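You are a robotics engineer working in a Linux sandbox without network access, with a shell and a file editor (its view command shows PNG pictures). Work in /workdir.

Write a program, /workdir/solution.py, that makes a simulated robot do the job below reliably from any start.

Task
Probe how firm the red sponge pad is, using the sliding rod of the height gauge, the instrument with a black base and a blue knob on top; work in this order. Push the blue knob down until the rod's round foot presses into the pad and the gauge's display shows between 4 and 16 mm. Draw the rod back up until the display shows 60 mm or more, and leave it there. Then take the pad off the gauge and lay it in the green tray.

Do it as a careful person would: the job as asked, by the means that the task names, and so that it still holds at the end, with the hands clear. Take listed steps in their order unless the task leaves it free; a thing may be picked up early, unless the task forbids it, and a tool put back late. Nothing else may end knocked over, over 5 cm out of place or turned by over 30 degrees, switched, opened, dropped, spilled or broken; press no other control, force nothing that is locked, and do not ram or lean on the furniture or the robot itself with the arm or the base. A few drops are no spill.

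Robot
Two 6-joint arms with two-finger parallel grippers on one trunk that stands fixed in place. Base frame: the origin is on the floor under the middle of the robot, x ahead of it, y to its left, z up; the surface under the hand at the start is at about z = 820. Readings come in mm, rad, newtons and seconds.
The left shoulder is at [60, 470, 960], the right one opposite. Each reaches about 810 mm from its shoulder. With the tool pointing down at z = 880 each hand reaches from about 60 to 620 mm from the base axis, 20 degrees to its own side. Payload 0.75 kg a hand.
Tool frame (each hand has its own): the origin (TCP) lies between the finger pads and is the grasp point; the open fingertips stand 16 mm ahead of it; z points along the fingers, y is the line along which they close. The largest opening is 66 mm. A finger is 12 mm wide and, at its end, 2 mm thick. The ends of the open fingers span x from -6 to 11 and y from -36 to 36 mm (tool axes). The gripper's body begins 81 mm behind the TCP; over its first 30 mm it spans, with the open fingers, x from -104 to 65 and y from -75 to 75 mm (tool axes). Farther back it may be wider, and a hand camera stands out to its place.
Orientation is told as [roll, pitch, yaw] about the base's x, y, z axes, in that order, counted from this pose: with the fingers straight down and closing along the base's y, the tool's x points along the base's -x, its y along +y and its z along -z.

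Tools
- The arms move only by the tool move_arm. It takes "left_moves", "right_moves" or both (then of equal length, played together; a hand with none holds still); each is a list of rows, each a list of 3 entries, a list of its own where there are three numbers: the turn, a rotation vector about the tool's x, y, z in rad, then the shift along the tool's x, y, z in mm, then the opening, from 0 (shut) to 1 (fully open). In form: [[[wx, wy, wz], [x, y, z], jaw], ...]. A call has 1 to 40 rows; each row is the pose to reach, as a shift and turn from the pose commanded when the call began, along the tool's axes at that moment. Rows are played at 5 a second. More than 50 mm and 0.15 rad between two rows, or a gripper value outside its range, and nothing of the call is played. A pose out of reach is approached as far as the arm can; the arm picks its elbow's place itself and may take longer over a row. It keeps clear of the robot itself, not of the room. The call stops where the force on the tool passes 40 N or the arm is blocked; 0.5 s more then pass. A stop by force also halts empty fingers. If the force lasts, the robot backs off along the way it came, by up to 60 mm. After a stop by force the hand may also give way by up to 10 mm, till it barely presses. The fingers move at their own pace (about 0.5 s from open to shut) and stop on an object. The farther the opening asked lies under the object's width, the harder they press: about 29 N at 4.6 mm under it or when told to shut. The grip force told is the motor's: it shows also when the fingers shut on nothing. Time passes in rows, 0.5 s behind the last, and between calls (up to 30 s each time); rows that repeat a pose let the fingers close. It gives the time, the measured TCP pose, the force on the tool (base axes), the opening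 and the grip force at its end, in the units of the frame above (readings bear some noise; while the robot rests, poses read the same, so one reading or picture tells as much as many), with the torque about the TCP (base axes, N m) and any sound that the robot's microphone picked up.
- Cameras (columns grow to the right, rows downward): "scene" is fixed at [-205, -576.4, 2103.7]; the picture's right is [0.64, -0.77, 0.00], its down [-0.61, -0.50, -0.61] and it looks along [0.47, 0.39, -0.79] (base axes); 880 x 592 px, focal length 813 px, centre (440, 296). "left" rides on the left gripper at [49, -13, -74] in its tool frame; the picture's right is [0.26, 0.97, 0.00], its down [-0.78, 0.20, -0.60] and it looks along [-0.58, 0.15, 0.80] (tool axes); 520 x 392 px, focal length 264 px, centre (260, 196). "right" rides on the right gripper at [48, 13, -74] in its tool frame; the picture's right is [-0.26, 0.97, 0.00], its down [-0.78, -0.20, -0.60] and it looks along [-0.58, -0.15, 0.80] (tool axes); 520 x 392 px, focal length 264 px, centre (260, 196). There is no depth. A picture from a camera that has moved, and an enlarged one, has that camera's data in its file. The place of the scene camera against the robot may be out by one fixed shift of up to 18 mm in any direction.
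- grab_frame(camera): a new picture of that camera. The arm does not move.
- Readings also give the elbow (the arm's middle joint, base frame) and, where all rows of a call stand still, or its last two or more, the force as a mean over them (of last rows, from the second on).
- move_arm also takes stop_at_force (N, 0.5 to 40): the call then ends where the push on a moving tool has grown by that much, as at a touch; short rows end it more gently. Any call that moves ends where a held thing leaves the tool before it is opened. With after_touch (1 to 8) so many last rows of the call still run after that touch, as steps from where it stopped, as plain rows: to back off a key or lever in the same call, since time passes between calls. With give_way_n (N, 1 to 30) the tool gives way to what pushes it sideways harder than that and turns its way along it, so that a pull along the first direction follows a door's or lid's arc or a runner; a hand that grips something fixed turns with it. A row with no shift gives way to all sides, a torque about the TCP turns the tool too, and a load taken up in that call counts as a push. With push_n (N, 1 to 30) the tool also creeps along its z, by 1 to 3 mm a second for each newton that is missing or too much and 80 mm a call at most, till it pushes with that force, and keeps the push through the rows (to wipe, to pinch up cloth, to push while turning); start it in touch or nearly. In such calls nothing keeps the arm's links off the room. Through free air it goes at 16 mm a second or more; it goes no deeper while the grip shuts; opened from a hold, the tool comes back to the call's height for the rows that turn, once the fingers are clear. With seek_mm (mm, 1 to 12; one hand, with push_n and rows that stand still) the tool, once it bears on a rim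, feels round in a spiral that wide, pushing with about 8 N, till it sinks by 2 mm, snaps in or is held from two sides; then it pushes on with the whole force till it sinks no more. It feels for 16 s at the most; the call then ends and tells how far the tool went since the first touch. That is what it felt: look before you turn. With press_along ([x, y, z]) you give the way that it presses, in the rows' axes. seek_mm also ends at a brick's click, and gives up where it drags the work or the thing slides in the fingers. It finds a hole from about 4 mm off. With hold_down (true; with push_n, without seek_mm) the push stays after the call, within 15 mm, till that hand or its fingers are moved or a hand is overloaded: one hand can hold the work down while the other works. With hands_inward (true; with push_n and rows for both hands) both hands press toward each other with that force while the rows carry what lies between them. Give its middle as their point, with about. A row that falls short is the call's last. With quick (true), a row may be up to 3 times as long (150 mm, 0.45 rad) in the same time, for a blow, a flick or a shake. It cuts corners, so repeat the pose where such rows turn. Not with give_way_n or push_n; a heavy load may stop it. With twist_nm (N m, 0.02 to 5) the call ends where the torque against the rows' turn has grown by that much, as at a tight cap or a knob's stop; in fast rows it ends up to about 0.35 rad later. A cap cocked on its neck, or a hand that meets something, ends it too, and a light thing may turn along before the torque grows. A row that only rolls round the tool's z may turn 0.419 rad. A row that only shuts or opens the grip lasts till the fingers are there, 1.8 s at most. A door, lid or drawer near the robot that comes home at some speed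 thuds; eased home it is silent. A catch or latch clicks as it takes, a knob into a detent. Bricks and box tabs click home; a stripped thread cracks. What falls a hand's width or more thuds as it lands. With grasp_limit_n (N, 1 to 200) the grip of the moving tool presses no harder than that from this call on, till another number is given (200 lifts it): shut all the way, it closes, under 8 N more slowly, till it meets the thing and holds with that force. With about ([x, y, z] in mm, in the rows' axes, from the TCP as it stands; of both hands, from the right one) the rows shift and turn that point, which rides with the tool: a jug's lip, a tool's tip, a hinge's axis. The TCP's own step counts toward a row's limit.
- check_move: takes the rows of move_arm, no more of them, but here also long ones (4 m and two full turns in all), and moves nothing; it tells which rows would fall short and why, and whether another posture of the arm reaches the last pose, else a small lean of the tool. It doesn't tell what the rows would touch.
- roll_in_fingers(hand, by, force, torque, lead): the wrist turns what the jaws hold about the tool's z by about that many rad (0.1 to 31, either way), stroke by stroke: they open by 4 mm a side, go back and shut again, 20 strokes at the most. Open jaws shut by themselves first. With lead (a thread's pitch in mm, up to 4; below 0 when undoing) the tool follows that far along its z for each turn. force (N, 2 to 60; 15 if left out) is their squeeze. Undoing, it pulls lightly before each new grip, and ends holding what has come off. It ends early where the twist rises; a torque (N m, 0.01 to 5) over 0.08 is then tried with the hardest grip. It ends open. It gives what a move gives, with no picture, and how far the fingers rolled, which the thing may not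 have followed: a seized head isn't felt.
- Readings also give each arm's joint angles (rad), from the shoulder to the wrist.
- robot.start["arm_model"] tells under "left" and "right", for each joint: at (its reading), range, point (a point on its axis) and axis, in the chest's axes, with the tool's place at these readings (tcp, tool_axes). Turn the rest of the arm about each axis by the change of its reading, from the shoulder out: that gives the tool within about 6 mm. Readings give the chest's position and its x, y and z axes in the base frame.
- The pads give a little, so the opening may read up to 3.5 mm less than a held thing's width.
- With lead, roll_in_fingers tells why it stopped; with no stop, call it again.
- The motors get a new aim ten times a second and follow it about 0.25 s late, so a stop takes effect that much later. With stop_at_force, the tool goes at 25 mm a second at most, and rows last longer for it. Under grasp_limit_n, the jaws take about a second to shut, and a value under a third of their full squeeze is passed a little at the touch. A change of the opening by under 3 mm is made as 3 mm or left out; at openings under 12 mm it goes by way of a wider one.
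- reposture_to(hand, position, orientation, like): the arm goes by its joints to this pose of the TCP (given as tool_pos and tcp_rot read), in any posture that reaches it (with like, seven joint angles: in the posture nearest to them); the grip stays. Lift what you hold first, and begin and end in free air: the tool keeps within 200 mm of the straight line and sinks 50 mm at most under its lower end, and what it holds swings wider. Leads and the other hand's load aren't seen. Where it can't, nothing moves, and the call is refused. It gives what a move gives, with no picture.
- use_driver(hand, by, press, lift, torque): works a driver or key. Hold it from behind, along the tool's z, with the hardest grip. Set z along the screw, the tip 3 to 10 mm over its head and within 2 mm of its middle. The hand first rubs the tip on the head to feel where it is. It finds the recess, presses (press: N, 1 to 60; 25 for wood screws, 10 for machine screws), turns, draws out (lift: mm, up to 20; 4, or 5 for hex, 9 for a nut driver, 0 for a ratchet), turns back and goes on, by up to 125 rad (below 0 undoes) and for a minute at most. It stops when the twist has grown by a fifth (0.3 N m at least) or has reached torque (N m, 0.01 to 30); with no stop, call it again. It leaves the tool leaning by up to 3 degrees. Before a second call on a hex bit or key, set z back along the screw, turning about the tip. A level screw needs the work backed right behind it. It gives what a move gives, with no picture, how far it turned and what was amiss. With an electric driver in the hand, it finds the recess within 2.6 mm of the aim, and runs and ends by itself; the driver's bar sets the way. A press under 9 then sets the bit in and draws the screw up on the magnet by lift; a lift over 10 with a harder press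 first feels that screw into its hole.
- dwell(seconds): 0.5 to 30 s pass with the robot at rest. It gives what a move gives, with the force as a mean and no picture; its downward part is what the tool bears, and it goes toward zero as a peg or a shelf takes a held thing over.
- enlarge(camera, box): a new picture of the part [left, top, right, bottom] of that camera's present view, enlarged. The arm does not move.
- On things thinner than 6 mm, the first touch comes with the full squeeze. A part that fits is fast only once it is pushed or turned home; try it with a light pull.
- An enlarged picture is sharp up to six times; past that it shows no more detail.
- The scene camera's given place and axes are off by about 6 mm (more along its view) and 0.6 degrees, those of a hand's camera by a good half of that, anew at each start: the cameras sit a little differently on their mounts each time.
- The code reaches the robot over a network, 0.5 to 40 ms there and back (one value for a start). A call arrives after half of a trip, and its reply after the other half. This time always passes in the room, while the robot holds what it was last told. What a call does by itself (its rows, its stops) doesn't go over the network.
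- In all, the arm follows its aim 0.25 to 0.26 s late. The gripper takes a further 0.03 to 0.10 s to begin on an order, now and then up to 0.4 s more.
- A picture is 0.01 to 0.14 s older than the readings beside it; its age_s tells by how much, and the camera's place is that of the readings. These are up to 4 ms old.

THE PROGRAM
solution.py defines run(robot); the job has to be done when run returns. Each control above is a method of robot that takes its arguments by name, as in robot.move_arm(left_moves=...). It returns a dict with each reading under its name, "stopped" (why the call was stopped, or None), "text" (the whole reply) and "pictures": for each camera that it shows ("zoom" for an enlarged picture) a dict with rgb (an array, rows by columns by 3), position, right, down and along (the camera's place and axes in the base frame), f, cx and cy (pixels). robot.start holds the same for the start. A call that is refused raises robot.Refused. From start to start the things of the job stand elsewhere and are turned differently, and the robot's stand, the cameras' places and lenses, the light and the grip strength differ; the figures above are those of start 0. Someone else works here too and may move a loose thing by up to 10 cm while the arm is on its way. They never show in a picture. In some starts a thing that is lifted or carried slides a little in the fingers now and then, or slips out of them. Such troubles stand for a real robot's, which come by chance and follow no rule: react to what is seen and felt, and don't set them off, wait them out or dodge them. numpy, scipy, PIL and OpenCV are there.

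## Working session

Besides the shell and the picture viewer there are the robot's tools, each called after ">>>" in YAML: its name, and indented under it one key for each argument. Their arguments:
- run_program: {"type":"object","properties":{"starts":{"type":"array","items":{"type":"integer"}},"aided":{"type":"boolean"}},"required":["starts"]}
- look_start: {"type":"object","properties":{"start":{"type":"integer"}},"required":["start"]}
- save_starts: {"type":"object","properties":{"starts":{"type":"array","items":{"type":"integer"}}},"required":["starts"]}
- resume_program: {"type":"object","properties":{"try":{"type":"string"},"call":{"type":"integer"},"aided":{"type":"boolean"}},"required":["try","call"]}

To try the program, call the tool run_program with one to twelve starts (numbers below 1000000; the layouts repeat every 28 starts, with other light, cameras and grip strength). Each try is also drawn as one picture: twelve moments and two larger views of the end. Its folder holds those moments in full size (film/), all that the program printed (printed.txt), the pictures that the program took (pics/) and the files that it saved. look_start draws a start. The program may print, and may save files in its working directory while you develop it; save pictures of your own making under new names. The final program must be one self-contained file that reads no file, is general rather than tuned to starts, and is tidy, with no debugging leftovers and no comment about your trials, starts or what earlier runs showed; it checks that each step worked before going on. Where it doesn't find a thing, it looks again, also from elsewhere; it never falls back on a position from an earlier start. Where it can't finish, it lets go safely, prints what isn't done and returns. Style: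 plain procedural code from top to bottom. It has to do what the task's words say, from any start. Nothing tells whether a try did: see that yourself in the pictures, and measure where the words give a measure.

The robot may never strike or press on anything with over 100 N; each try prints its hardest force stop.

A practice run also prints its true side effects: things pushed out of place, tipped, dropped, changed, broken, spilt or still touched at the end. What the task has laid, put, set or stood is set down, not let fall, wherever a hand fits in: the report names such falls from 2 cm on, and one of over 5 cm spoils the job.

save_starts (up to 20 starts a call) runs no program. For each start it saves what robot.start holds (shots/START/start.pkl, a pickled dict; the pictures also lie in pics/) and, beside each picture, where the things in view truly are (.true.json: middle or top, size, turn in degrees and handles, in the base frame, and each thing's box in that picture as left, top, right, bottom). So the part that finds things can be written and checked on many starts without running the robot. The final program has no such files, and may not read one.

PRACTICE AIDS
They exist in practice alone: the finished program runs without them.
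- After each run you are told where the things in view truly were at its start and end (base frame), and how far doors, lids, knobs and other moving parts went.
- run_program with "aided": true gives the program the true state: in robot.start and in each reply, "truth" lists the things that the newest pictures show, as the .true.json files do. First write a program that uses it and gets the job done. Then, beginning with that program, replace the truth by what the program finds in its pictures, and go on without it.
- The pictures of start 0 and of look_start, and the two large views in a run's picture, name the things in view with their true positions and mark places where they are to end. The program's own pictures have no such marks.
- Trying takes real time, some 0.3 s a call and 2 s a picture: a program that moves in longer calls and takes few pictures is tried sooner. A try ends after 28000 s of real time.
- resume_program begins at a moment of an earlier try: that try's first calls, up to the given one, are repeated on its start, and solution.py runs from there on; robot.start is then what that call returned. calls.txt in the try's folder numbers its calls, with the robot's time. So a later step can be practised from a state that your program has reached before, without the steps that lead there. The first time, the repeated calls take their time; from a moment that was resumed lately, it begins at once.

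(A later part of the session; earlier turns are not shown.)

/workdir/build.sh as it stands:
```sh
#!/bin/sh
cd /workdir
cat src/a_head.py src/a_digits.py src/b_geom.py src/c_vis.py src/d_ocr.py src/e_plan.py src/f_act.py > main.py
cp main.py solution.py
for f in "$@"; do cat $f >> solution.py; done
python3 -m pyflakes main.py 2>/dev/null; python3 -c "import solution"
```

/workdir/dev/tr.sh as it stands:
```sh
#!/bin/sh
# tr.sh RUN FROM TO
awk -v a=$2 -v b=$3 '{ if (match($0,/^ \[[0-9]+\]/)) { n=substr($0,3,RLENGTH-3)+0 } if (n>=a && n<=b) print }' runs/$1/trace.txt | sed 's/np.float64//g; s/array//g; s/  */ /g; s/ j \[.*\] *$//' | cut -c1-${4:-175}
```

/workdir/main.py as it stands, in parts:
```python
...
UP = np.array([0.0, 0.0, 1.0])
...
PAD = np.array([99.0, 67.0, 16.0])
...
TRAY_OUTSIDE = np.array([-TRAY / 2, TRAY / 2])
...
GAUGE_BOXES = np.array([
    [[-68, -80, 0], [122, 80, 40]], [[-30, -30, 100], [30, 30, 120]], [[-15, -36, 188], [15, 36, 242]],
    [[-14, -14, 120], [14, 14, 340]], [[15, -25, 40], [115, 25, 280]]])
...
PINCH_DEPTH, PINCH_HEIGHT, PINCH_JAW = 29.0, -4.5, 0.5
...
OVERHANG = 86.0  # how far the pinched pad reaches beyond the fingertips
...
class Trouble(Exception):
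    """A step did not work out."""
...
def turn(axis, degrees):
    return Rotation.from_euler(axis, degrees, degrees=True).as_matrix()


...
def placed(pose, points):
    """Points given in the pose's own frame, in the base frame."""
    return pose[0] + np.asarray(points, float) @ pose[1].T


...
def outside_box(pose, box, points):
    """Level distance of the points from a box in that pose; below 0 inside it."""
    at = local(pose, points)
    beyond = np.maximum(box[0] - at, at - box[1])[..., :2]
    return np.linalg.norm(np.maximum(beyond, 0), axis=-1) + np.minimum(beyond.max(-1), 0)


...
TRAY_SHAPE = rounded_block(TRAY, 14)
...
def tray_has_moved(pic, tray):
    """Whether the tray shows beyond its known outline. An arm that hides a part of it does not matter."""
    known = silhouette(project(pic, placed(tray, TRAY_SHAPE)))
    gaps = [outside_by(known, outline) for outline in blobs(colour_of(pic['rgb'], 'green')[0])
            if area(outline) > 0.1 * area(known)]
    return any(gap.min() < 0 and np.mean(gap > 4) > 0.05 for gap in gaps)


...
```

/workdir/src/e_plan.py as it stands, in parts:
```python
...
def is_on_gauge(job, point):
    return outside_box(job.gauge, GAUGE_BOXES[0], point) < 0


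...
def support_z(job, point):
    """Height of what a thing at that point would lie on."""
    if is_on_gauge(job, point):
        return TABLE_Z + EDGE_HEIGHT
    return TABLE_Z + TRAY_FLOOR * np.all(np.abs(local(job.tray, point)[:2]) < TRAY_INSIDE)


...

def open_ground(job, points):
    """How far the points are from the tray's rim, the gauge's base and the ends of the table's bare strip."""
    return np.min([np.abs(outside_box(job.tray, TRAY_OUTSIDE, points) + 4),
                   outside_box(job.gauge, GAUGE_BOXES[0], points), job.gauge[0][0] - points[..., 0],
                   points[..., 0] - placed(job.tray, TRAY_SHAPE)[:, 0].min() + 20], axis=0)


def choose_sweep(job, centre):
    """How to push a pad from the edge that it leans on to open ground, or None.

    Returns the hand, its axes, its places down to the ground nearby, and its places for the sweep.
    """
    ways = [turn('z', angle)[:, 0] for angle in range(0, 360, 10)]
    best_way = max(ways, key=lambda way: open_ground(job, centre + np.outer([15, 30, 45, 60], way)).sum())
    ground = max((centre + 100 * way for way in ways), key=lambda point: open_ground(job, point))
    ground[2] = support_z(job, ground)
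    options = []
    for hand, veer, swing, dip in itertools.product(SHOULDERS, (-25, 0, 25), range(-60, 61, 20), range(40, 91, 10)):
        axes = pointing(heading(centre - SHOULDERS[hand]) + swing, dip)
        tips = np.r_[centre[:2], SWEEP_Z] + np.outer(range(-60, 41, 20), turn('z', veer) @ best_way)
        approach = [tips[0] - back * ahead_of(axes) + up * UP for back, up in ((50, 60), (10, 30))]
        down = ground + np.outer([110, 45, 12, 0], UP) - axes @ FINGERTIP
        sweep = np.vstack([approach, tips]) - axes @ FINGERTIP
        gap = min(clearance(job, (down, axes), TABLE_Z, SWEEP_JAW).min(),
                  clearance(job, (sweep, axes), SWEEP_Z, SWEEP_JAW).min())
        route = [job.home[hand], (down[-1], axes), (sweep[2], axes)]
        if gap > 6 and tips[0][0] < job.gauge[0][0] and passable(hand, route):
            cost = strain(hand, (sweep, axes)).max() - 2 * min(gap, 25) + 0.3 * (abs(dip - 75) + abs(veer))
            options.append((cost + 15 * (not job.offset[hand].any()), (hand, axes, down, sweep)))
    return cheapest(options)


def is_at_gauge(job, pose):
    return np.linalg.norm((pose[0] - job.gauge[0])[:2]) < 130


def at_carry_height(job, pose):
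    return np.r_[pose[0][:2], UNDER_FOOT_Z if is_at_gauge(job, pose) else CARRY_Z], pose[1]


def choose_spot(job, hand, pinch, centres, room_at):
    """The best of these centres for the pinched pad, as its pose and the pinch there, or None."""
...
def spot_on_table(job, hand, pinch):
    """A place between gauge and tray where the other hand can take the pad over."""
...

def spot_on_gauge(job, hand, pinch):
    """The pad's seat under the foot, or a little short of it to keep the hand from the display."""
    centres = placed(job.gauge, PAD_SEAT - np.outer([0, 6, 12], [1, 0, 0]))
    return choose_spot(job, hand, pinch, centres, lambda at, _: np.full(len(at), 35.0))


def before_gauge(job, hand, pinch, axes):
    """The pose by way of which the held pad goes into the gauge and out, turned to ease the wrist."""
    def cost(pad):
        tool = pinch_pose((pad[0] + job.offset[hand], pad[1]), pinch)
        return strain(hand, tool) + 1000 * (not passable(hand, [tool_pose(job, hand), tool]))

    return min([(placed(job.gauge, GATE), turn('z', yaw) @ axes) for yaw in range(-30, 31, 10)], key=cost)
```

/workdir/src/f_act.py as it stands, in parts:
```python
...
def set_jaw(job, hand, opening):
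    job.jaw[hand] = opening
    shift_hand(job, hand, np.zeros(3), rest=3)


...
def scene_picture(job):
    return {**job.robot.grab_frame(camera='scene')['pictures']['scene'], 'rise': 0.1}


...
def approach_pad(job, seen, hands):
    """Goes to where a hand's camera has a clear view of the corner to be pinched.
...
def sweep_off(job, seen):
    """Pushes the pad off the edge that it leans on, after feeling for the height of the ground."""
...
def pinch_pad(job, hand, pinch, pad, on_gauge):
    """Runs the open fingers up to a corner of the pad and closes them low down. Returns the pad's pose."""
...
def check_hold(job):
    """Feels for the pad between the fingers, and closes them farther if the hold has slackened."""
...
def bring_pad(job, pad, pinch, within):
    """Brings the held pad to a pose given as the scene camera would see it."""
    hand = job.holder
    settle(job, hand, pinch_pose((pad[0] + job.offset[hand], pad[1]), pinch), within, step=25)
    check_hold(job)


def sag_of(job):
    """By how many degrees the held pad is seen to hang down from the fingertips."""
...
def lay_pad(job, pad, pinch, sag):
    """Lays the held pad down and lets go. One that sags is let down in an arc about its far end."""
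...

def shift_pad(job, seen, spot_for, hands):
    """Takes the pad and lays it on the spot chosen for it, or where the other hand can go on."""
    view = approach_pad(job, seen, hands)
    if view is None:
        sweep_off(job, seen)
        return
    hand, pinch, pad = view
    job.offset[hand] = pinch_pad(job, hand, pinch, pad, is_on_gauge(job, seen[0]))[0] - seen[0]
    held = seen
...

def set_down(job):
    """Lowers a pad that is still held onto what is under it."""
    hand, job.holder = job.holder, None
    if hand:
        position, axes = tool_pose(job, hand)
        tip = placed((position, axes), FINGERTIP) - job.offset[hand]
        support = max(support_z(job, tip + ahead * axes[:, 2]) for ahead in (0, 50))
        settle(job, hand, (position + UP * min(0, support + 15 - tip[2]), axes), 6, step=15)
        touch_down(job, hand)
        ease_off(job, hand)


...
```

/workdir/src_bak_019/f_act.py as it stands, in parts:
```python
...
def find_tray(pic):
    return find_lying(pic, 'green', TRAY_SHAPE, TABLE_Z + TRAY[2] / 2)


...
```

```bash
cd /workdir; cp -r src src_bak_025; cat > /tmp/e.py <<'E'
import sys
sys.path.insert(0,'dev'); from edit import *
cut('src/e_plan.py', "def open_ground", "def choose_sweep", '''def from_edges(job, points):
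    """How far the points are from the tray's rim and the gauge's base."""
    return np.minimum(np.abs(outside_box(job.tray, TRAY_OUTSIDE, points) + 4),
                      outside_box(job.gauge, GAUGE_BOXES[0], points))


def open_ground(job, points):
    """How far the points are from those edges and from the ends of the table's bare strip."""
    near, far = placed(job.tray, TRAY_SHAPE)[:, 0].min() - 20, job.gauge[0][0]
    return np.min([from_edges(job, points), points[..., 0] - near, far - points[..., 0]], axis=0)


''')
sub('src/e_plan.py', "def spot_on_gauge", '''def spot_under(job, hand, pinch, point):
    """A free place about under the point, where the pad can be taken anew."""
    middle = np.r_[point[:2], support_z(job, point) + PAD[2] / 2]
    centres = middle + [[x, y, 0] for x, y in itertools.product((0, -20, 20), repeat=2)]
    return choose_spot(job, hand, pinch, centres, lambda at, _: from_edges(job, at) - 50)


def spot_on_gauge''')
cut('src/f_act.py', "def shift_pad", "def set_down", '''def lift_pad(job, pad, pinch):
    """Lifts the pinched pad, first out of the gauge if it is in there. Returns the point that it is over."""
    if is_at_gauge(job, pad):
        backward = pad[1] @ turn('z', pinch[1]) @ [-20, 0, 0]
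        bring_pad(job, (at_carry_height(job, pad)[0] + backward, pad[1]), pinch, 6)
        pad = before_gauge(job, job.holder, pinch, pad[1])
        bring_pad(job, pad, pinch, 10)
    bring_pad(job, at_carry_height(job, pad), pinch, 15)
    return pad[0]


def carry_pad(job, pinch, spot_for):
    """Carries the pad over its spot, and follows the tray if that is moved. Returns the spot and the pinch."""
    hand = job.holder
    for _ in range(4):
        spot = spot_for(job, hand, pinch) or spot_on_table(job, hand, pinch)
        if spot is None:
            raise Trouble('there is no place within reach for the pad')
        if is_at_gauge(job, spot[0]):
            end_rises, pinch = OVERHANG * np.sin(np.radians(pinch[2] - spot[1][2])), spot[1]
            gate, axes = before_gauge(job, hand, pinch, spot[0][1])
            bring_pad(job, (gate - end_rises * UP, axes), pinch, 8)
        bring_pad(job, at_carry_height(job, spot[0]), pinch, 8)
        pic = scene_picture(job)
        if not tray_has_moved(pic, job.tray):
            break
        job.tray = find_tray(pic) or job.tray
    return spot, pinch


def shift_pad(job, seen, spot_for, hands):
    """Takes the pad and lays it on the spot chosen for it, or else where it can be taken better."""
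    view = approach_pad(job, seen, hands)
    if view is None:
        sweep_off(job, seen)
        return
    hand, pinch, pad = view
    job.offset[hand] = pinch_pad(job, hand, pinch, pad, is_on_gauge(job, seen[0]))[0] - seen[0]
    over = lift_pad(job, seen, pinch)
    is_slipping = job.jaw[hand] < PINCH_JAW or sag_of(job) > 70
    spot = is_slipping and spot_under(job, hand, pinch, over)
    if spot:
        print('The pad is slipping; putting it down for a new hold.')
    else:
        spot, pinch = carry_pad(job, pinch, spot_for)
    lay_pad(job, *spot, sag_of(job) + spot[1][2] - pinch[2])


''')
E
python3 /tmp/e.py
cat > dev/x8.py <<'E'

_lift = lift_pad
_S = []
def lift_pad(job, pad, pinch):
    r = _lift(job, pad, pinch)
    if not _S:
        _S.append(1)
        hand = job.holder
        for opening in (0.55, 0.6, 0.64, 0.68, 0.72):
            set_jaw(job, hand, opening)
            if job.readings[hand + '_grasp_force'] < 1.0 or sag_of(job) > 60: break
        print('LOOSENED', opening, job.readings[hand + '_grasp_force'])
        set_jaw(job, hand, 0.42)
        check_hold(job)
    return r
E
cat dev/x8.py src/z_debug.py > /tmp/x.py; ./build.sh /tmp/x.py
```

```text
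(no output)
```

>>> run_program:
  starts: [0,1,4,6,8,11,13,14,17,19]
  aided: true

```text
start 0: the program ran to its end; ended at 192 s after 177 calls; force stops 1, the hardest at 40 N; side effects: none; picture: runs/026_start0/film.png
truly, at the start (base frame, mm): gauge plunger middle [533.0, -260.0, 1026.0], slid to 1.3 (shut 0.0, open 70.0); scouring pad middle [513.0, -260.0, 868.0]; green tray top [386.0, -3.0, 823.0], turned 85.0 degrees; height gauge middle [560.0, -260.0, 960.0], turned -90.0 degrees
truly, at the end (base frame, mm): gauge plunger middle [533.0, -260.0, 1023.0], slid to 4.1 (shut 0.0, open 70.0); scouring pad middle [384.0, -8.0, 832.0]; green tray top [383.0, -7.0, 823.0], turned 85.0 degrees; height gauge middle [560.0, -260.0, 960.0], turned -90.0 degrees
truly, parts that move: gauge plunger slides from 0 (shut) to 70 (open) mm: 1.3 at the start, 1.3 to 57.4 on the way, 4.1 at the end; round table index button slides from 0 (shut) to 4 (open) mm: -0 at the start, -0 to -0 on the way, -0 at the end; round table power switch turns from 0 (shut) to 90 (open) degrees: 0 at the start, 0 to 0 on the way, 0 at the end; upper bench drawer slides from 0 (shut) to 360 (open) mm: 0 at the start, 0 to 0 on the way, 0 at the end; scale power button slides from 0 (shut) to 4 (open) mm: -0 at the start, -0 to -0 on the way, -0 at the end
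Rod pressed down: the display shows 12.6 mm.
The rod is up: the display shows 66.2 mm.
LOOSENED 0.55 0.1
Trying to lay the pad in the tray: the pad is not in the fingers.
The pad does not lie free and flat; pushing it clear.
The pad does not lie free and flat; pushing it clear.
Trying to lay the pad in the tray: the right arm stopped in row 1 (right hand): the force on the tool passed its limit at 40 N (the readings are from after the stop); the commanded pose is now the measured one.
The pad lies in the tray.
The rod is up: the display shows 65.9 mm.
Done.

start 1: the program ran to its end; ended at 113 s after 102 calls; force stops 0; side effects: none; picture: runs/026_start1/film.png
truly, at the start (base frame, mm): gauge plunger middle [533.0, -210.0, 1026.0], slid to 1.3 (shut 0.0, open 70.0); scouring pad middle [513.0, -210.0, 868.0]; green tray top [357.0, 209.0, 823.0], turned -8.0 degrees; green tray middle [357.0, 209.0, 840.0], turned -8.0 degrees
truly, at the end (base frame, mm): gauge plunger middle [533.0, -210.0, 1023.0], slid to 4.7 (shut 0.0, open 70.0); scouring pad middle [390.0, 210.0, 832.0]; green tray top [354.0, 211.0, 823.0], turned -7.0 degrees; green tray middle [354.0, 211.0, 840.0], turned -7.0 degrees; steel flange middle [637.0, 325.0, 891.0], turned -90.0 degrees
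truly, parts that move: gauge plunger slides from 0 (shut) to 70 (open) mm: 1.3 at the start, 1.3 to 56.9 on the way, 4.7 at the end; round table index button slides from 0 (shut) to 4 (open) mm: -0 at the start, -0 to -0 on the way, -0 at the end; round table power switch turns from 0 (shut) to 90 (open) degrees: 0 at the start, 0 to 0 on the way, 0 at the end; upper bench drawer slides from 0 (shut) to 360 (open) mm: 0 at the start, 0 to 0 on the way, 0 at the end; small round table turns from 0 (shut) to 360 (open) degrees: -0 at the start, -0 to -0 on the way, -0 at the end
Rod pressed down: the display shows 13.1 mm.
The rod is up: the display shows 65.6 mm.
LOOSENED 0.55 0.8
The pad is slipping; putting it down for a new hold.
The pad lies in the tray.
The rod is up: the display shows 65.3 mm.
Done.

start 4: the program ran to its end; ended at 128 s after 120 calls; force stops 0; side effects: none; picture: runs/026_start4/film.png
truly, at the start (base frame, mm): gauge plunger middle [533.0, -210.0, 1026.0], slid to 1.3 (shut 0.0, open 70.0); scouring pad middle [513.0, -210.0, 868.0]; green tray top [411.0, 120.0, 823.0], turned -94.0 degrees
truly, at the end (base frame, mm): gauge plunger middle [533.0, -209.0, 1022.0], slid to 5.1 (shut 0.0, open 70.0); scouring pad middle [411.0, 90.0, 832.0]; green tray top [408.0, 117.0, 823.0], turned -95.0 degrees; steel flange middle [637.0, 325.0, 891.0], turned -90.0 degrees
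truly, parts that move: gauge plunger slides from 0 (shut) to 70 (open) mm: 1.3 at the start, 1.3 to 57.6 on the way, 5.1 at the end; round table index button slides from 0 (shut) to 4 (open) mm: -0 at the start, -0 to -0 on the way, -0 at the end; round table power switch turns from 0 (shut) to 90 (open) degrees: 0 at the start, 0 to 0 on the way, 0 at the end; upper bench drawer slides from 0 (shut) to 360 (open) mm: 0 at the start, 0 to 0 on the way, 0 at the end
Rod pressed down: the display shows 12.4 mm.
The rod is up: the display shows 65.1 mm.
LOOSENED 0.72 0.0
Trying to lay the pad in the tray: the pad is not in the fingers.
The pad lies in the tray.
The rod is up: the display shows 64.9 mm.
Done.

start 6: the program ran to its end; ended at 175 s after 157 calls; force stops 0; side effects: none; picture: runs/026_start6/film.png
truly, at the start (base frame, mm): gauge plunger middle [533.0, -260.0, 1026.0], slid to 1.3 (shut 0.0, open 70.0); scouring pad middle [513.0, -260.0, 868.0]; green tray top [324.0, 99.0, 823.0], turned -75.0 degrees; height gauge middle [560.0, -260.0, 960.0], turned -90.0 degrees
truly, at the end (base frame, mm): gauge plunger middle [533.0, -260.0, 1024.0], slid to 3.9 (shut 0.0, open 70.0); scouring pad middle [327.0, 113.0, 832.0]; green tray top [323.0, 97.0, 823.0], turned -75.0 degrees; height gauge middle [560.0, -260.0, 960.0], turned -90.0 degrees
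truly, parts that move: gauge plunger slides from 0 (shut) to 70 (open) mm: 1.3 at the start, 1.3 to 56.8 on the way, 3.9 at the end; round table index button slides from 0 (shut) to 4 (open) mm: -0 at the start, -0 to -0 on the way, -0 at the end; round table power switch turns from 0 (shut) to 90 (open) degrees: 0 at the start, 0 to 0 on the way, 0 at the end; upper bench drawer slides from 0 (shut) to 360 (open) mm: 0 at the start, 0 to 0 on the way, 0 at the end; lower bench drawer slides from 0 (shut) to 360 (open) mm: 0 at the start, 0 to 0 on the way, 0 at the end
Rod pressed down: the display shows 13.2 mm.
The rod is up: the display shows 66.3 mm.
LOOSENED 0.64 0.1
Trying to lay the pad in the tray: the pad is not in the fingers.
The pad does not lie free and flat; pushing it clear.
The pad does not lie free and flat; pushing it clear.
The pad lies in the tray.
The rod is up: the display shows 66.1 mm.
Done.

start 8: the program ran to its end; ended at 121 s after 116 calls; force stops 0; side effects: none; picture: runs/026_start8/film.png
truly, at the start (base frame, mm): gauge plunger middle [583.0, -210.0, 1026.0], slid to 1.3 (shut 0.0, open 70.0); scouring pad middle [563.0, -210.0, 868.0]; green tray top [399.0, 48.0, 823.0], turned 139.0 degrees
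truly, at the end (base frame, mm): gauge plunger middle [583.0, -210.0, 1024.0], slid to 3.1 (shut 0.0, open 70.0); scouring pad middle [425.0, 40.0, 832.0]; green tray top [398.0, 45.0, 823.0], turned 139.0 degrees
truly, parts that move: gauge plunger slides from 0 (shut) to 70 (open) mm: 1.3 at the start, 1.3 to 56.7 on the way, 3.1 at the end; round table index button slides from 0 (shut) to 4 (open) mm: -0 at the start, -0 to -0 on the way, -0 at the end; round table power switch turns from 0 (shut) to 90 (open) degrees: 0 at the start, 0 to 0 on the way, 0 at the end; upper bench drawer slides from 0 (shut) to 360 (open) mm: 0 at the start, 0 to 0 on the way, 0 at the end
Rod pressed down: the display shows 13.3 mm.
The rod is up: the display shows 67.1 mm.
LOOSENED 0.64 0.9
The pad is slipping; putting it down for a new hold.
Trying to lay the pad in the tray: the pad is not in the fingers.
The pad lies in the tray.
The rod is up: the display shows 66.9 mm.
Done.

start 11: the program ran to its end; ended at 113 s after 102 calls; force stops 0; side effects: none; picture: runs/026_start11/film.png
truly, at the start (base frame, mm): gauge plunger middle [533.0, -210.0, 1026.0], slid to 1.3 (shut 0.0, open 70.0); scouring pad middle [513.0, -210.0, 868.0]; green tray top [379.0, 108.0, 823.0], turned 77.0 degrees
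truly, at the end (base frame, mm): gauge plunger middle [533.0, -209.0, 1023.0], slid to 4.4 (shut 0.0, open 70.0); scouring pad middle [373.0, 86.0, 832.0]; green tray top [377.0, 104.0, 823.0], turned 77.0 degrees; steel flange middle [637.0, 325.0, 891.0], turned -90.0 degrees
truly, parts that move: gauge plunger slides from 0 (shut) to 70 (open) mm: 1.3 at the start, 1.3 to 56.7 on the way, 4.4 at the end; round table index button slides from 0 (shut) to 4 (open) mm: -0 at the start, -0 to -0 on the way, -0 at the end; round table power switch turns from 0 (shut) to 90 (open) degrees: 0 at the start, 0 to 0 on the way, 0 at the end; upper bench drawer slides from 0 (shut) to 360 (open) mm: 0 at the start, 0 to 0 on the way, 0 at the end; scale power button slides from 0 (shut) to 4 (open) mm: -0 at the start, -0 to -0 on the way, -0 at the end
Rod pressed down: the display shows 13.3 mm.
The rod is up: the display shows 65.8 mm.
LOOSENED 0.6 0.1
Trying to lay the pad in the tray: the pad is not in the fingers.
The pad lies in the tray.
The rod is up: the display shows 65.6 mm.
Done.

start 13: the program ran to its end; ended at 117 s after 107 calls; force stops 0; side effects: none; picture: runs/026_start13/film.png
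truly, at the start (base frame, mm): gauge plunger middle [533.0, -210.0, 1026.0], slid to 1.3 (shut 0.0, open 70.0); scouring pad middle [513.0, -210.0, 868.0]; green tray top [332.0, 153.0, 823.0], turned -7.0 degrees
truly, at the end (base frame, mm): gauge plunger middle [533.0, -209.0, 1025.0], slid to 2.7 (shut 0.0, open 70.0); scouring pad middle [368.0, 154.0, 832.0]; green tray top [332.0, 153.0, 823.0], turned -7.0 degrees; steel flange middle [637.0, 325.0, 891.0], turned -90.0 degrees; green tray middle [332.0, 153.0, 840.0], turned -7.0 degrees
truly, parts that move: gauge plunger slides from 0 (shut) to 70 (open) mm: 1.3 at the start, 1.3 to 56.7 on the way, 2.7 at the end; round table index button slides from 0 (shut) to 4 (open) mm: -0 at the start, -0 to -0 on the way, -0 at the end; round table power switch turns from 0 (shut) to 90 (open) degrees: 0 at the start, 0 to 0 on the way, 0 at the end; upper bench drawer slides from 0 (shut) to 360 (open) mm: 0 at the start, 0 to 0 on the way, 0 at the end; small round table turns from 0 (shut) to 360 (open) degrees: -0 at the start, -0 to -0 on the way, -0 at the end
Rod pressed down: the display shows 13.3 mm.
The rod is up: the display shows 67.5 mm.
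LOOSENED 0.6 0.9
The pad is slipping; putting it down for a new hold.
The pad lies in the tray.
The rod is up: the display shows 67.3 mm.
Done.

start 14: the program ran to its end; ended at 115 s after 108 calls; force stops 0; side effects: none; picture: runs/026_start14/film.png
truly, at the start (base frame, mm): gauge plunger middle [533.0, -210.0, 1026.0], slid to 1.3 (shut 0.0, open 70.0); scouring pad middle [513.0, -210.0, 868.0]; green tray top [327.0, 26.0, 823.0], turned 103.0 degrees
truly, at the end (base frame, mm): gauge plunger middle [533.0, -210.0, 1024.0], slid to 3.6 (shut 0.0, open 70.0); scouring pad middle [313.0, 65.0, 832.0]; green tray top [325.0, 23.0, 823.0], turned 103.0 degrees; steel flange middle [637.0, 325.0, 891.0], turned -90.0 degrees
truly, parts that move: gauge plunger slides from 0 (shut) to 70 (open) mm: 1.3 at the start, 1.3 to 57 on the way, 3.6 at the end; round table index button slides from 0 (shut) to 4 (open) mm: -0 at the start, -0 to -0 on the way, -0 at the end; round table power switch turns from 0 (shut) to 90 (open) degrees: 0 at the start, 0 to 0 on the way, 0 at the end; upper bench drawer slides from 0 (shut) to 360 (open) mm: 0 at the start, 0 to 0 on the way, 0 at the end
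Rod pressed down: the display shows 13.0 mm.
The rod is up: the display shows 66.6 mm.
LOOSENED 0.68 0.2
Trying to lay the pad in the tray: the pad is not in the fingers.
The pad lies in the tray.
The rod is up: the display shows 66.4 mm.
Done.

start 17: the program ran to its end; ended at 117 s after 114 calls; force stops 0; side effects: none; picture: runs/026_start17/film.png
truly, at the start (base frame, mm): gauge plunger middle [583.0, -260.0, 1026.0], slid to 1.3 (shut 0.0, open 70.0); scouring pad middle [563.0, -260.0, 868.0]; green tray top [430.0, 78.0, 823.0], turned -132.0 degrees
truly, at the end (base frame, mm): gauge plunger middle [583.0, -260.0, 1023.0], slid to 4.9 (shut 0.0, open 70.0); scouring pad middle [413.0, 63.0, 832.0]; green tray top [430.0, 78.0, 823.0], turned -132.0 degrees
truly, parts that move: gauge plunger slides from 0 (shut) to 70 (open) mm: 1.3 at the start, 1.3 to 57 on the way, 4.9 at the end; round table index button slides from 0 (shut) to 4 (open) mm: -0 at the start, -0 to -0 on the way, -0 at the end; round table power switch turns from 0 (shut) to 90 (open) degrees: 0 at the start, 0 to 0 on the way, 0 at the end; upper bench drawer slides from 0 (shut) to 360 (open) mm: 0 at the start, 0 to 0 on the way, 0 at the end
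Rod pressed down: the display shows 13.0 mm.
The rod is up: the display shows 65.3 mm.
LOOSENED 0.68 0.9
The pad is slipping; putting it down for a new hold.
The pad lies in the tray.
The rod is up: the display shows 65.1 mm.
Done.

start 19: the program ran to its end; ended at 108 s after 99 calls; force stops 0; side effects: none; picture: runs/026_start19/film.png
truly, at the start (base frame, mm): gauge plunger middle [583.0, -160.0, 1026.0], slid to 1.3 (shut 0.0, open 70.0); scouring pad middle [563.0, -160.0, 868.0]; green tray top [379.0, 150.0, 823.0], turned -115.0 degrees
truly, at the end (base frame, mm): gauge plunger middle [583.0, -160.0, 1022.0], slid to 5.2 (shut 0.0, open 70.0); scouring pad middle [359.0, 132.0, 832.0]; green tray top [379.0, 150.0, 823.0], turned -115.0 degrees
truly, parts that move: gauge plunger slides from 0 (shut) to 70 (open) mm: 1.3 at the start, 1.3 to 56.6 on the way, 5.2 at the end; round table index button slides from 0 (shut) to 4 (open) mm: -0 at the start, -0 to -0 on the way, -0 at the end; round table power switch turns from 0 (shut) to 90 (open) degrees: 0 at the start, 0 to 0 on the way, 0 at the end; upper bench drawer slides from 0 (shut) to 360 (open) mm: 0 at the start, 0 to 0 on the way, 0 at the end
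Rod pressed down: the display shows 13.4 mm.
The rod is up: the display shows 65.0 mm.
LOOSENED 0.68 0.1
Trying to lay the pad in the tray: the pad is not in the fingers.
The pad lies in the tray.
The rod is up: the display shows 64.8 mm.
Done.
```

```bash
cd /workdir; grep -n "passed its limit" runs/026_start0/trace.txt | cut -c1-200; dev/tr.sh 026_start0 58 140 200
```

```text
171: [126] t=135.0 r to [ 384.3 -291.9  837.3] err [ 0.7 -3.  -0.4] [-0.7 -0.1  0.1] F [2.2, 0.7, 1.5] w 40.9 3.5 j [-38.  31.  83.] stopped in row 1 (right hand): the force on the tool passed its lim
172:   !! move the right arm stopped in row 1 (right hand): the force on the tool passed its limit at 40 N (the readings are from after the stop); the commanded pose is now the measured one
173:Trying to lay the pad in the tray: the right arm stopped in row 1 (right hand): the force on the tool passed its limit at 40 N (the readings are from after the stop); the commanded pose is now the
 [58] t=59.4 r to [ 377.4 -299.5 976.2] err [ 0. -0.3 0. ] [ 0.1 0.2 -0.2] F [4.3, 0.1, -4.4] w 66.0 0.1
 [59] t=60.4 r to [ 377.4 -299.8 1004.2] err [ 0. 0. -3.4] [-0.3 0.3 -0.4] F [0.8, 0.9, -9.8] w 66.0 0.1
 [60] t=61.6 r to [ 322.7 -352.9 1065.5] err [0. 2.5 1.2] [ 0.4 -0.5 0.4] F [1.8, 1.7, -8.4] w 66.0 0.1
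 [61] t=63.9 r to [ 300.4 -469.9 1157.9] err [-3.2 -0.7 6.6] [ 0.4 -1.4 0.3] F [-8.4, 1.1, -11.1] w 66.0 0.1
 [62] gauge (([ 524.2, -262.3, 820. ]), (-0.8))
 [62] find green (([376.1, -0.6, 840. ]), (86.0)) 0.66
 [62] find red (([ 407.5, -301.4, 848. ]), (137.5)) 0.9
 [62] find red (([ 416.6, -296.9, 828. ]), (137.0)) 0.82
 pinch ('right', (([29. , 13. , -4.5]), (-135.0), 65))
 [63] t=66.4 r to [ 305. -292.6 965.1] err [ 2. -3.4 2.5] [ 0.2 0.2 -0.8] F [0.7, 0.1, 6.1] w 66.0 0.1
 [64] t=67.3 r to [ 338. -291.5 915.1] err [-1.2 2.5 3.2] [-0.3 -0.2 0.2] F [0.2, 1.4, 6.9] w 66.0 0.0
 [65] pad [ 419.8 -309. 841.3] [-14. -9.5 8.1] [-18.9 15.6 126.6] 0.99 TRUE [419.0, -300.0, 848.0] [865.0, 842.0, 832.0, 858.0]
 [66] t=69.7 r to [ 300.4 -469.9 1157.9] err [ 1. 1.4 -6.2] [-0.2 0.2 0.2] F [-9.8, 1.8, -11.1] w 66.0 0.1
 [67] gauge (([ 524.2, -262.3, 820. ]), (-0.5))
 [67] find green (([376.1, -0.7, 840. ]), (86.0)) 0.64
 [67] find red (([ 407.3, -301.3, 848. ]), (137.6)) 0.95
 [67] find red (([ 416.6, -297. , 828. ]), (137.0)) 0.85
 sweep [ 406.9 -301.2 848. ] ('right', ([ 0.4, 0.5, -0.8]), ([ 356.9, -387.8, 820. ]), ([ 461.3, -275.9, 867. ]), ([ 370.7, -318.1, 867. ]))
The pad does not lie free and flat; pushing it clear.
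 [68] t=72.4 r to [ 368.6 -396. 950.1] err [ 0.9 -2.2 3.9] [-0.1 -0.4 0.3] F [1.1, 0.4, 6.5] w 20.0 0.0
 [69] t=73.3 r to [ 368.6 -396. 885.1] err [ 1. -2. 1.7] [-0.1 -0.4 -0.1] F [1.6, -1.3, 5.8] w 20.0 0.1
 [70] t=74.0 r to [ 368.6 -396. 852.1] err [0.3 0.8 0.8] [ 0.1 0.1 -0. ] F [2.7, -1.0, 5.5] w 20.0 0.0
 touch None
 [71] t=75.7 r to [ 369.2 -394.8 844.5] err [0. 0. 0.] [0. 0. 0.] F [2.8, -2.3, 5.9] w 20.0 0.0
 [72] t=76.9 r to [ 368.6 -396. 954.5] err [ -4.8 -0.1 -14.4] [0.3 2. 0.1] F [1.0, 1.5, -9.8] w 20.0 0.1
 [73] t=78.6 r to [ 438.2 -320. 951.5] err [-0.3 -2.1 9.3] [-0.4 -0.8 -0.1] F [-12.4, -5.4, -0.6] w 20.0 0.0
 [74] t=79.3 r to [ 438.2 -320. 951.5] err [2.1 0.9 3.2] [-0.1 -0.5 0.2] F [-4.9, -1.0, 2.8] w 20.0 0.0
 [75] t=80.1 r to [ 438.2 -320. 951.5] err [1.7 1. 1.6] [ 0.1 -0.6 0.1] F [0.9, -0.5, 3.6] w 20.0 0.0
 [76] t=81.2 r to [ 466.1 -291.3 921.5] err [-4.9 -2.4 -3.8] [-0.1 0.8 -0.2] F [-10.6, -4.1, 2.0] w 20.0 0.0
 [77] t=82.0 r to [ 466.1 -291.3 921.5] err [ 1.3 1.1 -0.7] [-0.1 0.4 -0.4] F [-10.8, -3.8, -0.1] w 20.0 0.0
 [78] t=82.9 r to [ 473. -284.1 891.5] err [3.7 0.3 5.5] [ 0.4 -0.9 0.4] F [3.2, -1.1, 5.3] w 20.0 0.1
 [79] t=83.8 r to [ 473. -284.1 891.5] err [ 0.2 0.6 -0.5] [ 0. -0.3 -0.2] F [1.7, -0.4, 3.0] w 20.0 0.1
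 [80] t=84.9 r to [ 454.9 -292.5 891.5] err [ -1.2 1.7 -13.3] [-0.5 1.6 0.2] F [14.1, 5.7, -5.9] w 20.0 0.1
 [81] t=86.0 r to [ 436.8 -301. 891.5] err [-0.3 1.6 0.6] [-0.2 0.3 0.1] F [13.2, 3.7, -3.6] w 20.0 0.1
 [82] t=87.2 r to [ 418.6 -309.4 891.5] err [-0.1 -2.1 1.1] [ 0.2 -0.2 -0.1] F [12.1, 4.4, -4.2] w 20.0 0.0
 [83] t=88.1 r to [ 400.5 -317.9 891.5] err [1.1 0.7 0. ] [ 0.3 -0.1 0. ] F [13.1, 4.0, -4.6] w 20.0 0.1
 [84] t=89.2 r to [ 382.4 -326.3 891.5] err [0.6 0. 1.6] [-0.3 -0.2 -0.1] F [11.4, 5.1, -3.6] w 20.0 0.1
 [85] t=90.1 r to [ 383. -326.3 933.1] err [-4.6 -1.1 -4.5] [ 0.1 0.6 -0.1] F [-0.9, 1.7, -8.9] w 20.0 0.0
 [86] t=91.9 r to [ 378.4 -327.4 928.6] err [ 0.2 -0.2 1. ] [-0.1 -0.1 0.2] F [0.2, 2.9, -8.7] w 66.0 0.0
 [87] t=92.8 r to [ 378.6 -327.6 957.6] err [-0.6 -0.1 -1.3] [-0.1 -0.1 0.1] F [0.4, 3.4, -9.4] w 66.0 0.1
 [88] t=93.9 r to [ 333.8 -373.4 1033.5] err [-1.2 1.4 -1.1] [ 0.3 -0.2 -0.2] F [0.7, 1.1, -8.9] w 66.0 0.1
 [89] t=96.0 r to [ 300.4 -469.9 1157.9] err [-3.4 -1.3 7.4] [ 0.4 -1.4 0.5] F [-8.8, 2.0, -10.8] w 66.0 0.1
 [90] gauge (([ 524.2, -262.3, 820. ]), (-0.6))
 [90] find green (([376.4, -0.5, 840. ]), (85.9)) 0.61
 [90] find red (([ 397.9, -304.5, 848. ]), (133.7)) 0.98
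 [90] find red (([ 407. , -300.2, 828. ]), (132.8)) 0.89
 pinch ('right', (([29. , 13. , -4.5]), (-135.0), 65))
 [91] t=98.6 r to [ 296.3 -286.5 965.1] err [ 3.2 -4.1 6.4] [ 0.1 0.2 -0.9] F [0.8, 1.4, 6.7] w 66.0 0.0
 [92] t=99.5 r to [ 329.2 -287.7 915.1] err [-0.9 3.3 -1.1] [-0.5 -0.2 0.2] F [0.8, 1.9, 6.7] w 66.0 0.0
 [93] pad [ 409.7 -310.7 839.6] [-14.6 -8. 6.4] [-24.4 6.8 127.2] 1.0 TRUE [411.0, -302.0, 845.0] [861.0, 845.0, 832.0, 844.0]
 [94] t=101.7 r to [ 300.4 -469.9 1157.9] err [-1.6 1.2 -6.1] [ 0.2 -0. -0.1] F [-8.9, -0.4, -10.6] w 66.0 0.1
 [95] gauge (([ 524.1, -262.3, 820. ]), (-0.5))
 [95] find green (([376.3, -0.5, 840. ]), (86.0)) 0.63
 [95] find red (([ 397.8, -304.3, 848. ]), (133.7)) 0.99
 [95] find red (([ 407. , -300.1, 828. ]), (132.9)) 0.88
 sweep [ 397.5 -304.4 848. ] ('right', ([ 0.4, 0.2, -0.9]), ([ 363.3, -398.3, 820. ]), ([ 453.9, -324.9, 867. ]), ([ 359.9, -290.7, 867. ]))
The pad does not lie free and flat; pushing it clear.
 [96] t=104.1 r to [ 375.8 -403.2 951.2] err [ 1. -4.4 6.8] [0.1 0. 0. ] F [0.8, -1.7, 6.0] w 20.0 0.1
 [97] t=105.0 r to [ 375.8 -403.2 886.2] err [2.8 2. 0.2] [-0. -0.2 0.1] F [2.3, -2.1, 6.7] w 20.0 0.1
 [98] t=105.8 r to [ 375.8 -403.2 853.2] err [ 1.2 2. -1.2] [-0. -0.2 0.5] F [2.9, -0.5, 4.7] w 20.0 0.0
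 touch None
 [99] t=107.5 r to [ 377.2 -401.7 844.1] err [0. 0. 0.] [0. 0. 0.] F [1.9, -0.5, 3.9] w 20.0 0.0
 [100] t=108.7 r to [ 375.8 -403.2 954.1] err [ -4.4 -0.6 -15.8] [-0.3 1.9 -0.1] F [-0.4, 1.4, -9.5] w 20.0 0.1
 [101] t=110.0 r to [ 421.5 -351.7 951.1] err [-2.1 -2.6 11.1] [-0.1 -0.7 -0.4] F [-11.2, -4.2, -1.0] w 20.0 0.1
 [102] t=110.7 r to [ 421.5 -351.7 951.1] err [1.8 0.6 1.2] [-0.2 -0.3 0.1] F [-8.6, -2.4, 1.7] w 20.0 0.1
 [103] t=111.8 r to [ 457.4 -334.1 921.1] err [-0.5 -1.2 -1.3] [-0. 0.1 -0.1] F [-11.8, -4.6, 0.2] w 20.0 0.0
 [104] t=112.8 r to [ 466.4 -329.7 891.1] err [0.4 0.3 0.4] [ 0. -0. -0.] F [-9.5, -2.9, 2.1] w 20.0 0.0
 [105] t=113.9 r to [ 447.6 -322.9 891.1] err [ 3.3 1.6 -7.9] [-0.3 1. 0. ] F [14.8, 4.4, -3.5] w 20.0 0.0
 [106] t=115.0 r to [ 428.8 -316. 891.1] err [ 0.6 -1. 0.7] [-0.1 -0.1 -0. ] F [13.5, 4.2, -3.0] w 20.0 0.0
 [107] t=116.1 r to [ 410. -309.2 891.1] err [0.1 0.7 0.3] [-0.1 -0.3 0.2] F [14.0, 4.2, -3.6] w 20.0 0.0
 [108] t=117.0 r to [ 391.2 -302.4 891.1] err [ 0.6 -0.4 0.7] [0.1 0. 0. ] F [13.1, 4.2, -3.4] w 20.0 0.0
 [109] t=118.4 r to [ 372.4 -295.5 891.1] err [-0.7 0. 0.6] [-0.1 -0.1 -0.2] F [10.7, 4.5, -4.5] w 20.0 0.2
 [110] t=119.1 r to [ 371.7 -295.5 931.7] err [-3.6 -2. -7. ] [-0.5 0.4 -0. ] F [0.2, -0.4, -8.7] w 20.0 0.0
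 [111] t=120.8 r to [ 368.1 -297.5 924.7] err [-0.3 1.5 3. ] [ 0.3 -0. 0.1] F [0.4, 0.6, -8.8] w 66.0 0.0
 [112] t=121.7 r to [ 367.8 -296. 955.7] err [ 0.8 -0.6 -2. ] [-0.2 -0.1 0.1] F [1.2, 1.8, -9.6] w 66.0 0.1
 [113] t=122.8 r to [ 324. -318.2 1040.6] err [1.4 0.2 0. ] [ 0.2 -0.2 -0.2] F [1.2, -0.9, -7.7] w 66.0 0.1
 [114] t=124.4 r to [ 300.4 -469.9 1157.9] err [-5.1 1.4 6. ] [ 1.3 -1.3 0.3] F [-8.9, 0.3, -11.3] w 66.0 0.1
 [115] gauge (([ 525. , -263.5, 820. ]), (-0.5))
 [115] find green (([376.3, -0.2, 840. ]), (86.1)) 0.62
 [115] find red (([ 392.2, -305.8, 848. ]), (124.8)) 0.69
 [115] find red (([ 401. , -301.7, 828. ]), (125.1)) 0.69
 pinch ('right', (([29. , 13. , -4.5]), (-135.0), 65))
 [116] t=127.3 r to [ 293.6 -271.1 965.1] err [ 0.8 -5.6 3.1] [-0.3 0.2 -0.4] F [2.9, 0.9, 6.1] w 66.0 0.2
 [117] t=128.2 r to [ 326.1 -276.7 915.1] err [-0.2 0.9 1.8] [ 0.2 -0.2 0.2] F [1.1, 2.2, 6.1] w 66.0 0.1
 [118] pad [ 407. -310.8 822.9] [-11.3 -6.6 -10.3] [ -0.1 -0.9 121.8] 1.0 TRUE [410.0, -301.0, 828.0] [827.0, 827.0, 827.0, 829.0]
 [119] t=129.4 r to [ 342. -284.1 877.3] err [ 1.8 0.9 -0.2] [-0.2 0.1 0.3] F [0.4, 3.3, 6.9] w 66.0 0.1
 [120] pad [ 408.8 -311.3 824. ] [ 1.8 -0.5 1.1] [ 0.3 -1. 121.5] 1.0 TRUE [410.0, -301.0, 828.0] [827.0, 827.0, 827.0, 829.0]
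 [121] t=130.4 r to [ 357.7 -287.5 858.6] err [-2.8 -1.8 -2.7] [-0.3 0.2 0. ] F [-4.9, -2.9, 4.8] w 66.0 0.0
 [122] pad [ 409.4 -311.3 825.1] [0.6 0. 1. ] [ 0.4 -1. 121.4] 0.84 TRUE [410.0, -301.0, 828.0] [827.0, 827.0, 827.0, 829.0]
 [123] t=131.5 r to [ 368.1 -289.7 845.6] err [-1.4 -0.9 -1. ] [-0.3 0.1 -0.3] F [-9.2, -6.0, 4.0] w 66.0 0.1
 [124] t=132.4 r to [ 381.7 -293. 842.6] err [ 0.2 0.5 -1.4] [0.1 0.2 0.2] F [-10.1, -5.3, 3.4] w 66.0 0.0
 touch None
 [125] t=134.1 r to [ 384.3 -291.9 837.3] err [0. 0. 0.] [0. 0. 0.] F [-7.5, -1.3, 13.6] w 66.0 0.0
 [126] t=135.0 r to [ 384.3 -291.9 837.3] err [ 0.7 -3. -0.4] [-0.7 -0.1 0.1] F [2.2, 0.7, 1.5] w 40.9 3.5 j [-38. 31. 83.] stopped in row 1 (right hand): the force on the tool passed its limit at 40 
 !! move the right arm stopped in row 1 (right hand): the force on the tool passed its limit at 40 N (the readings are from after the stop); the commanded pose is now the measured one
Trying to lay the pad in the tray: the right arm stopped in row 1 (right hand): the force on the tool passed its limit at 40 N (the readings are from after the stop); the commanded pose is now the mea
 [127] t=136.6 r to [ 385. -294.9 836.9] err [0. 0.4 0.2] [ 0.1 -0. 0. ] F [-1.1, -0.5, -0.9] w 66.0 0.1
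 [128] t=137.5 r to [ 385. -294.5 865.1] err [-3.9 -2.8 -9.6] [-0.9 1.2 -0.1] F [-0.1, -2.6, -10.1] w 66.0 0.0
 [129] t=138.2 r to [ 385. -294.5 865.1] err [-0.6 0.3 0.5] [ 0.1 0.2 -0.1] F [-1.1, 1.9, -8.7] w 66.0 0.0
 [130] t=139.3 r to [ 344.4 -285.2 956.8] err [ 2.3 -0.6 -1.5] [ 0.3 -0.5 -0.2] F [0.7, -1.2, -9.7] w 66.0 0.1
 [131] t=141.2 r to [ 300.4 -469.9 1157.9] err [-5.3 -2. 3.6] [ 1.2 -1.4 0.4] F [-8.2, 1.2, -10.3] w 66.0 0.0
 [132] gauge (([ 524.2, -262.3, 820. ]), (-0.5))
 [132] find green (([376.2, -0.8, 840. ]), (85.9)) 0.65
 [132] find red (([ 397.2, -311.1, 848. ]), (114.3)) 0.67
 [132] find red (([ 406. , -307.1, 828. ]), (114.8)) 0.74
 pinch ('right', (([-29. , 13. , -4.5]), (-45.0), 65))
 [133] t=144.4 r to [ 389.4 -434.1 965.1] err [ 0.2 -0.6 5.8] [-0.2 0.2 0. ] F [0.7, 0.6, 6.1] w 66.0 0.1
 [134] t=145.3 r to [ 400.8 -403.1 915.1] err [ 1.8 -1.1 0.7] [-0.1 -0.1 -0.1] F [2.0, -0.6, 5.9] w 66.0 0.1
 [135] pad [ 421.8 -302. 831.5] [-1.4 7.6 -1.7] [ -0.1 -2.8 112.5] 0.92 TRUE [415.0, -306.0, 828.0] [827.0, 827.0, 827.0, 829.0]
 [136] t=146.7 r to [ 405.9 -371.1 883.8] err [0.4 0.1 0.3] [ 0.1 -0.1 0.1] F [2.2, -0.8, 6.4] w 66.0 0.1
 [137] pad [ 421.1 -303.9 831. ] [-0.7 -1.9 -0.5] [ -0.1 -2.7 112.4] 0.89 TRUE [415.0, -306.0, 828.0] [827.0, 827.0, 827.0, 829.0]
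 [138] t=147.7 r to [ 410.3 -360. 863.4] err [ 0.2 0.1 -0.6] [ 0.2 0. -0. ] F [2.9, -0.7, 6.4] w 66.0 0.1
 [139] pad [ 420.6 -306.2 831.6] [-0.4 -2.3 0.6] [ 0.3 -1.8 111.9] 0.87 TRUE [415.0, -306.0, 828.0] [827.0, 827.0, 827.0, 829.0]
 [140] t=148.7 r to [ 413.4 -352.8 850.6] err [-1.6 0.1 -1.4] [0. 0.2 0.2] F [-2.8, -1.3, 4.5] w 66.0 0.1
```

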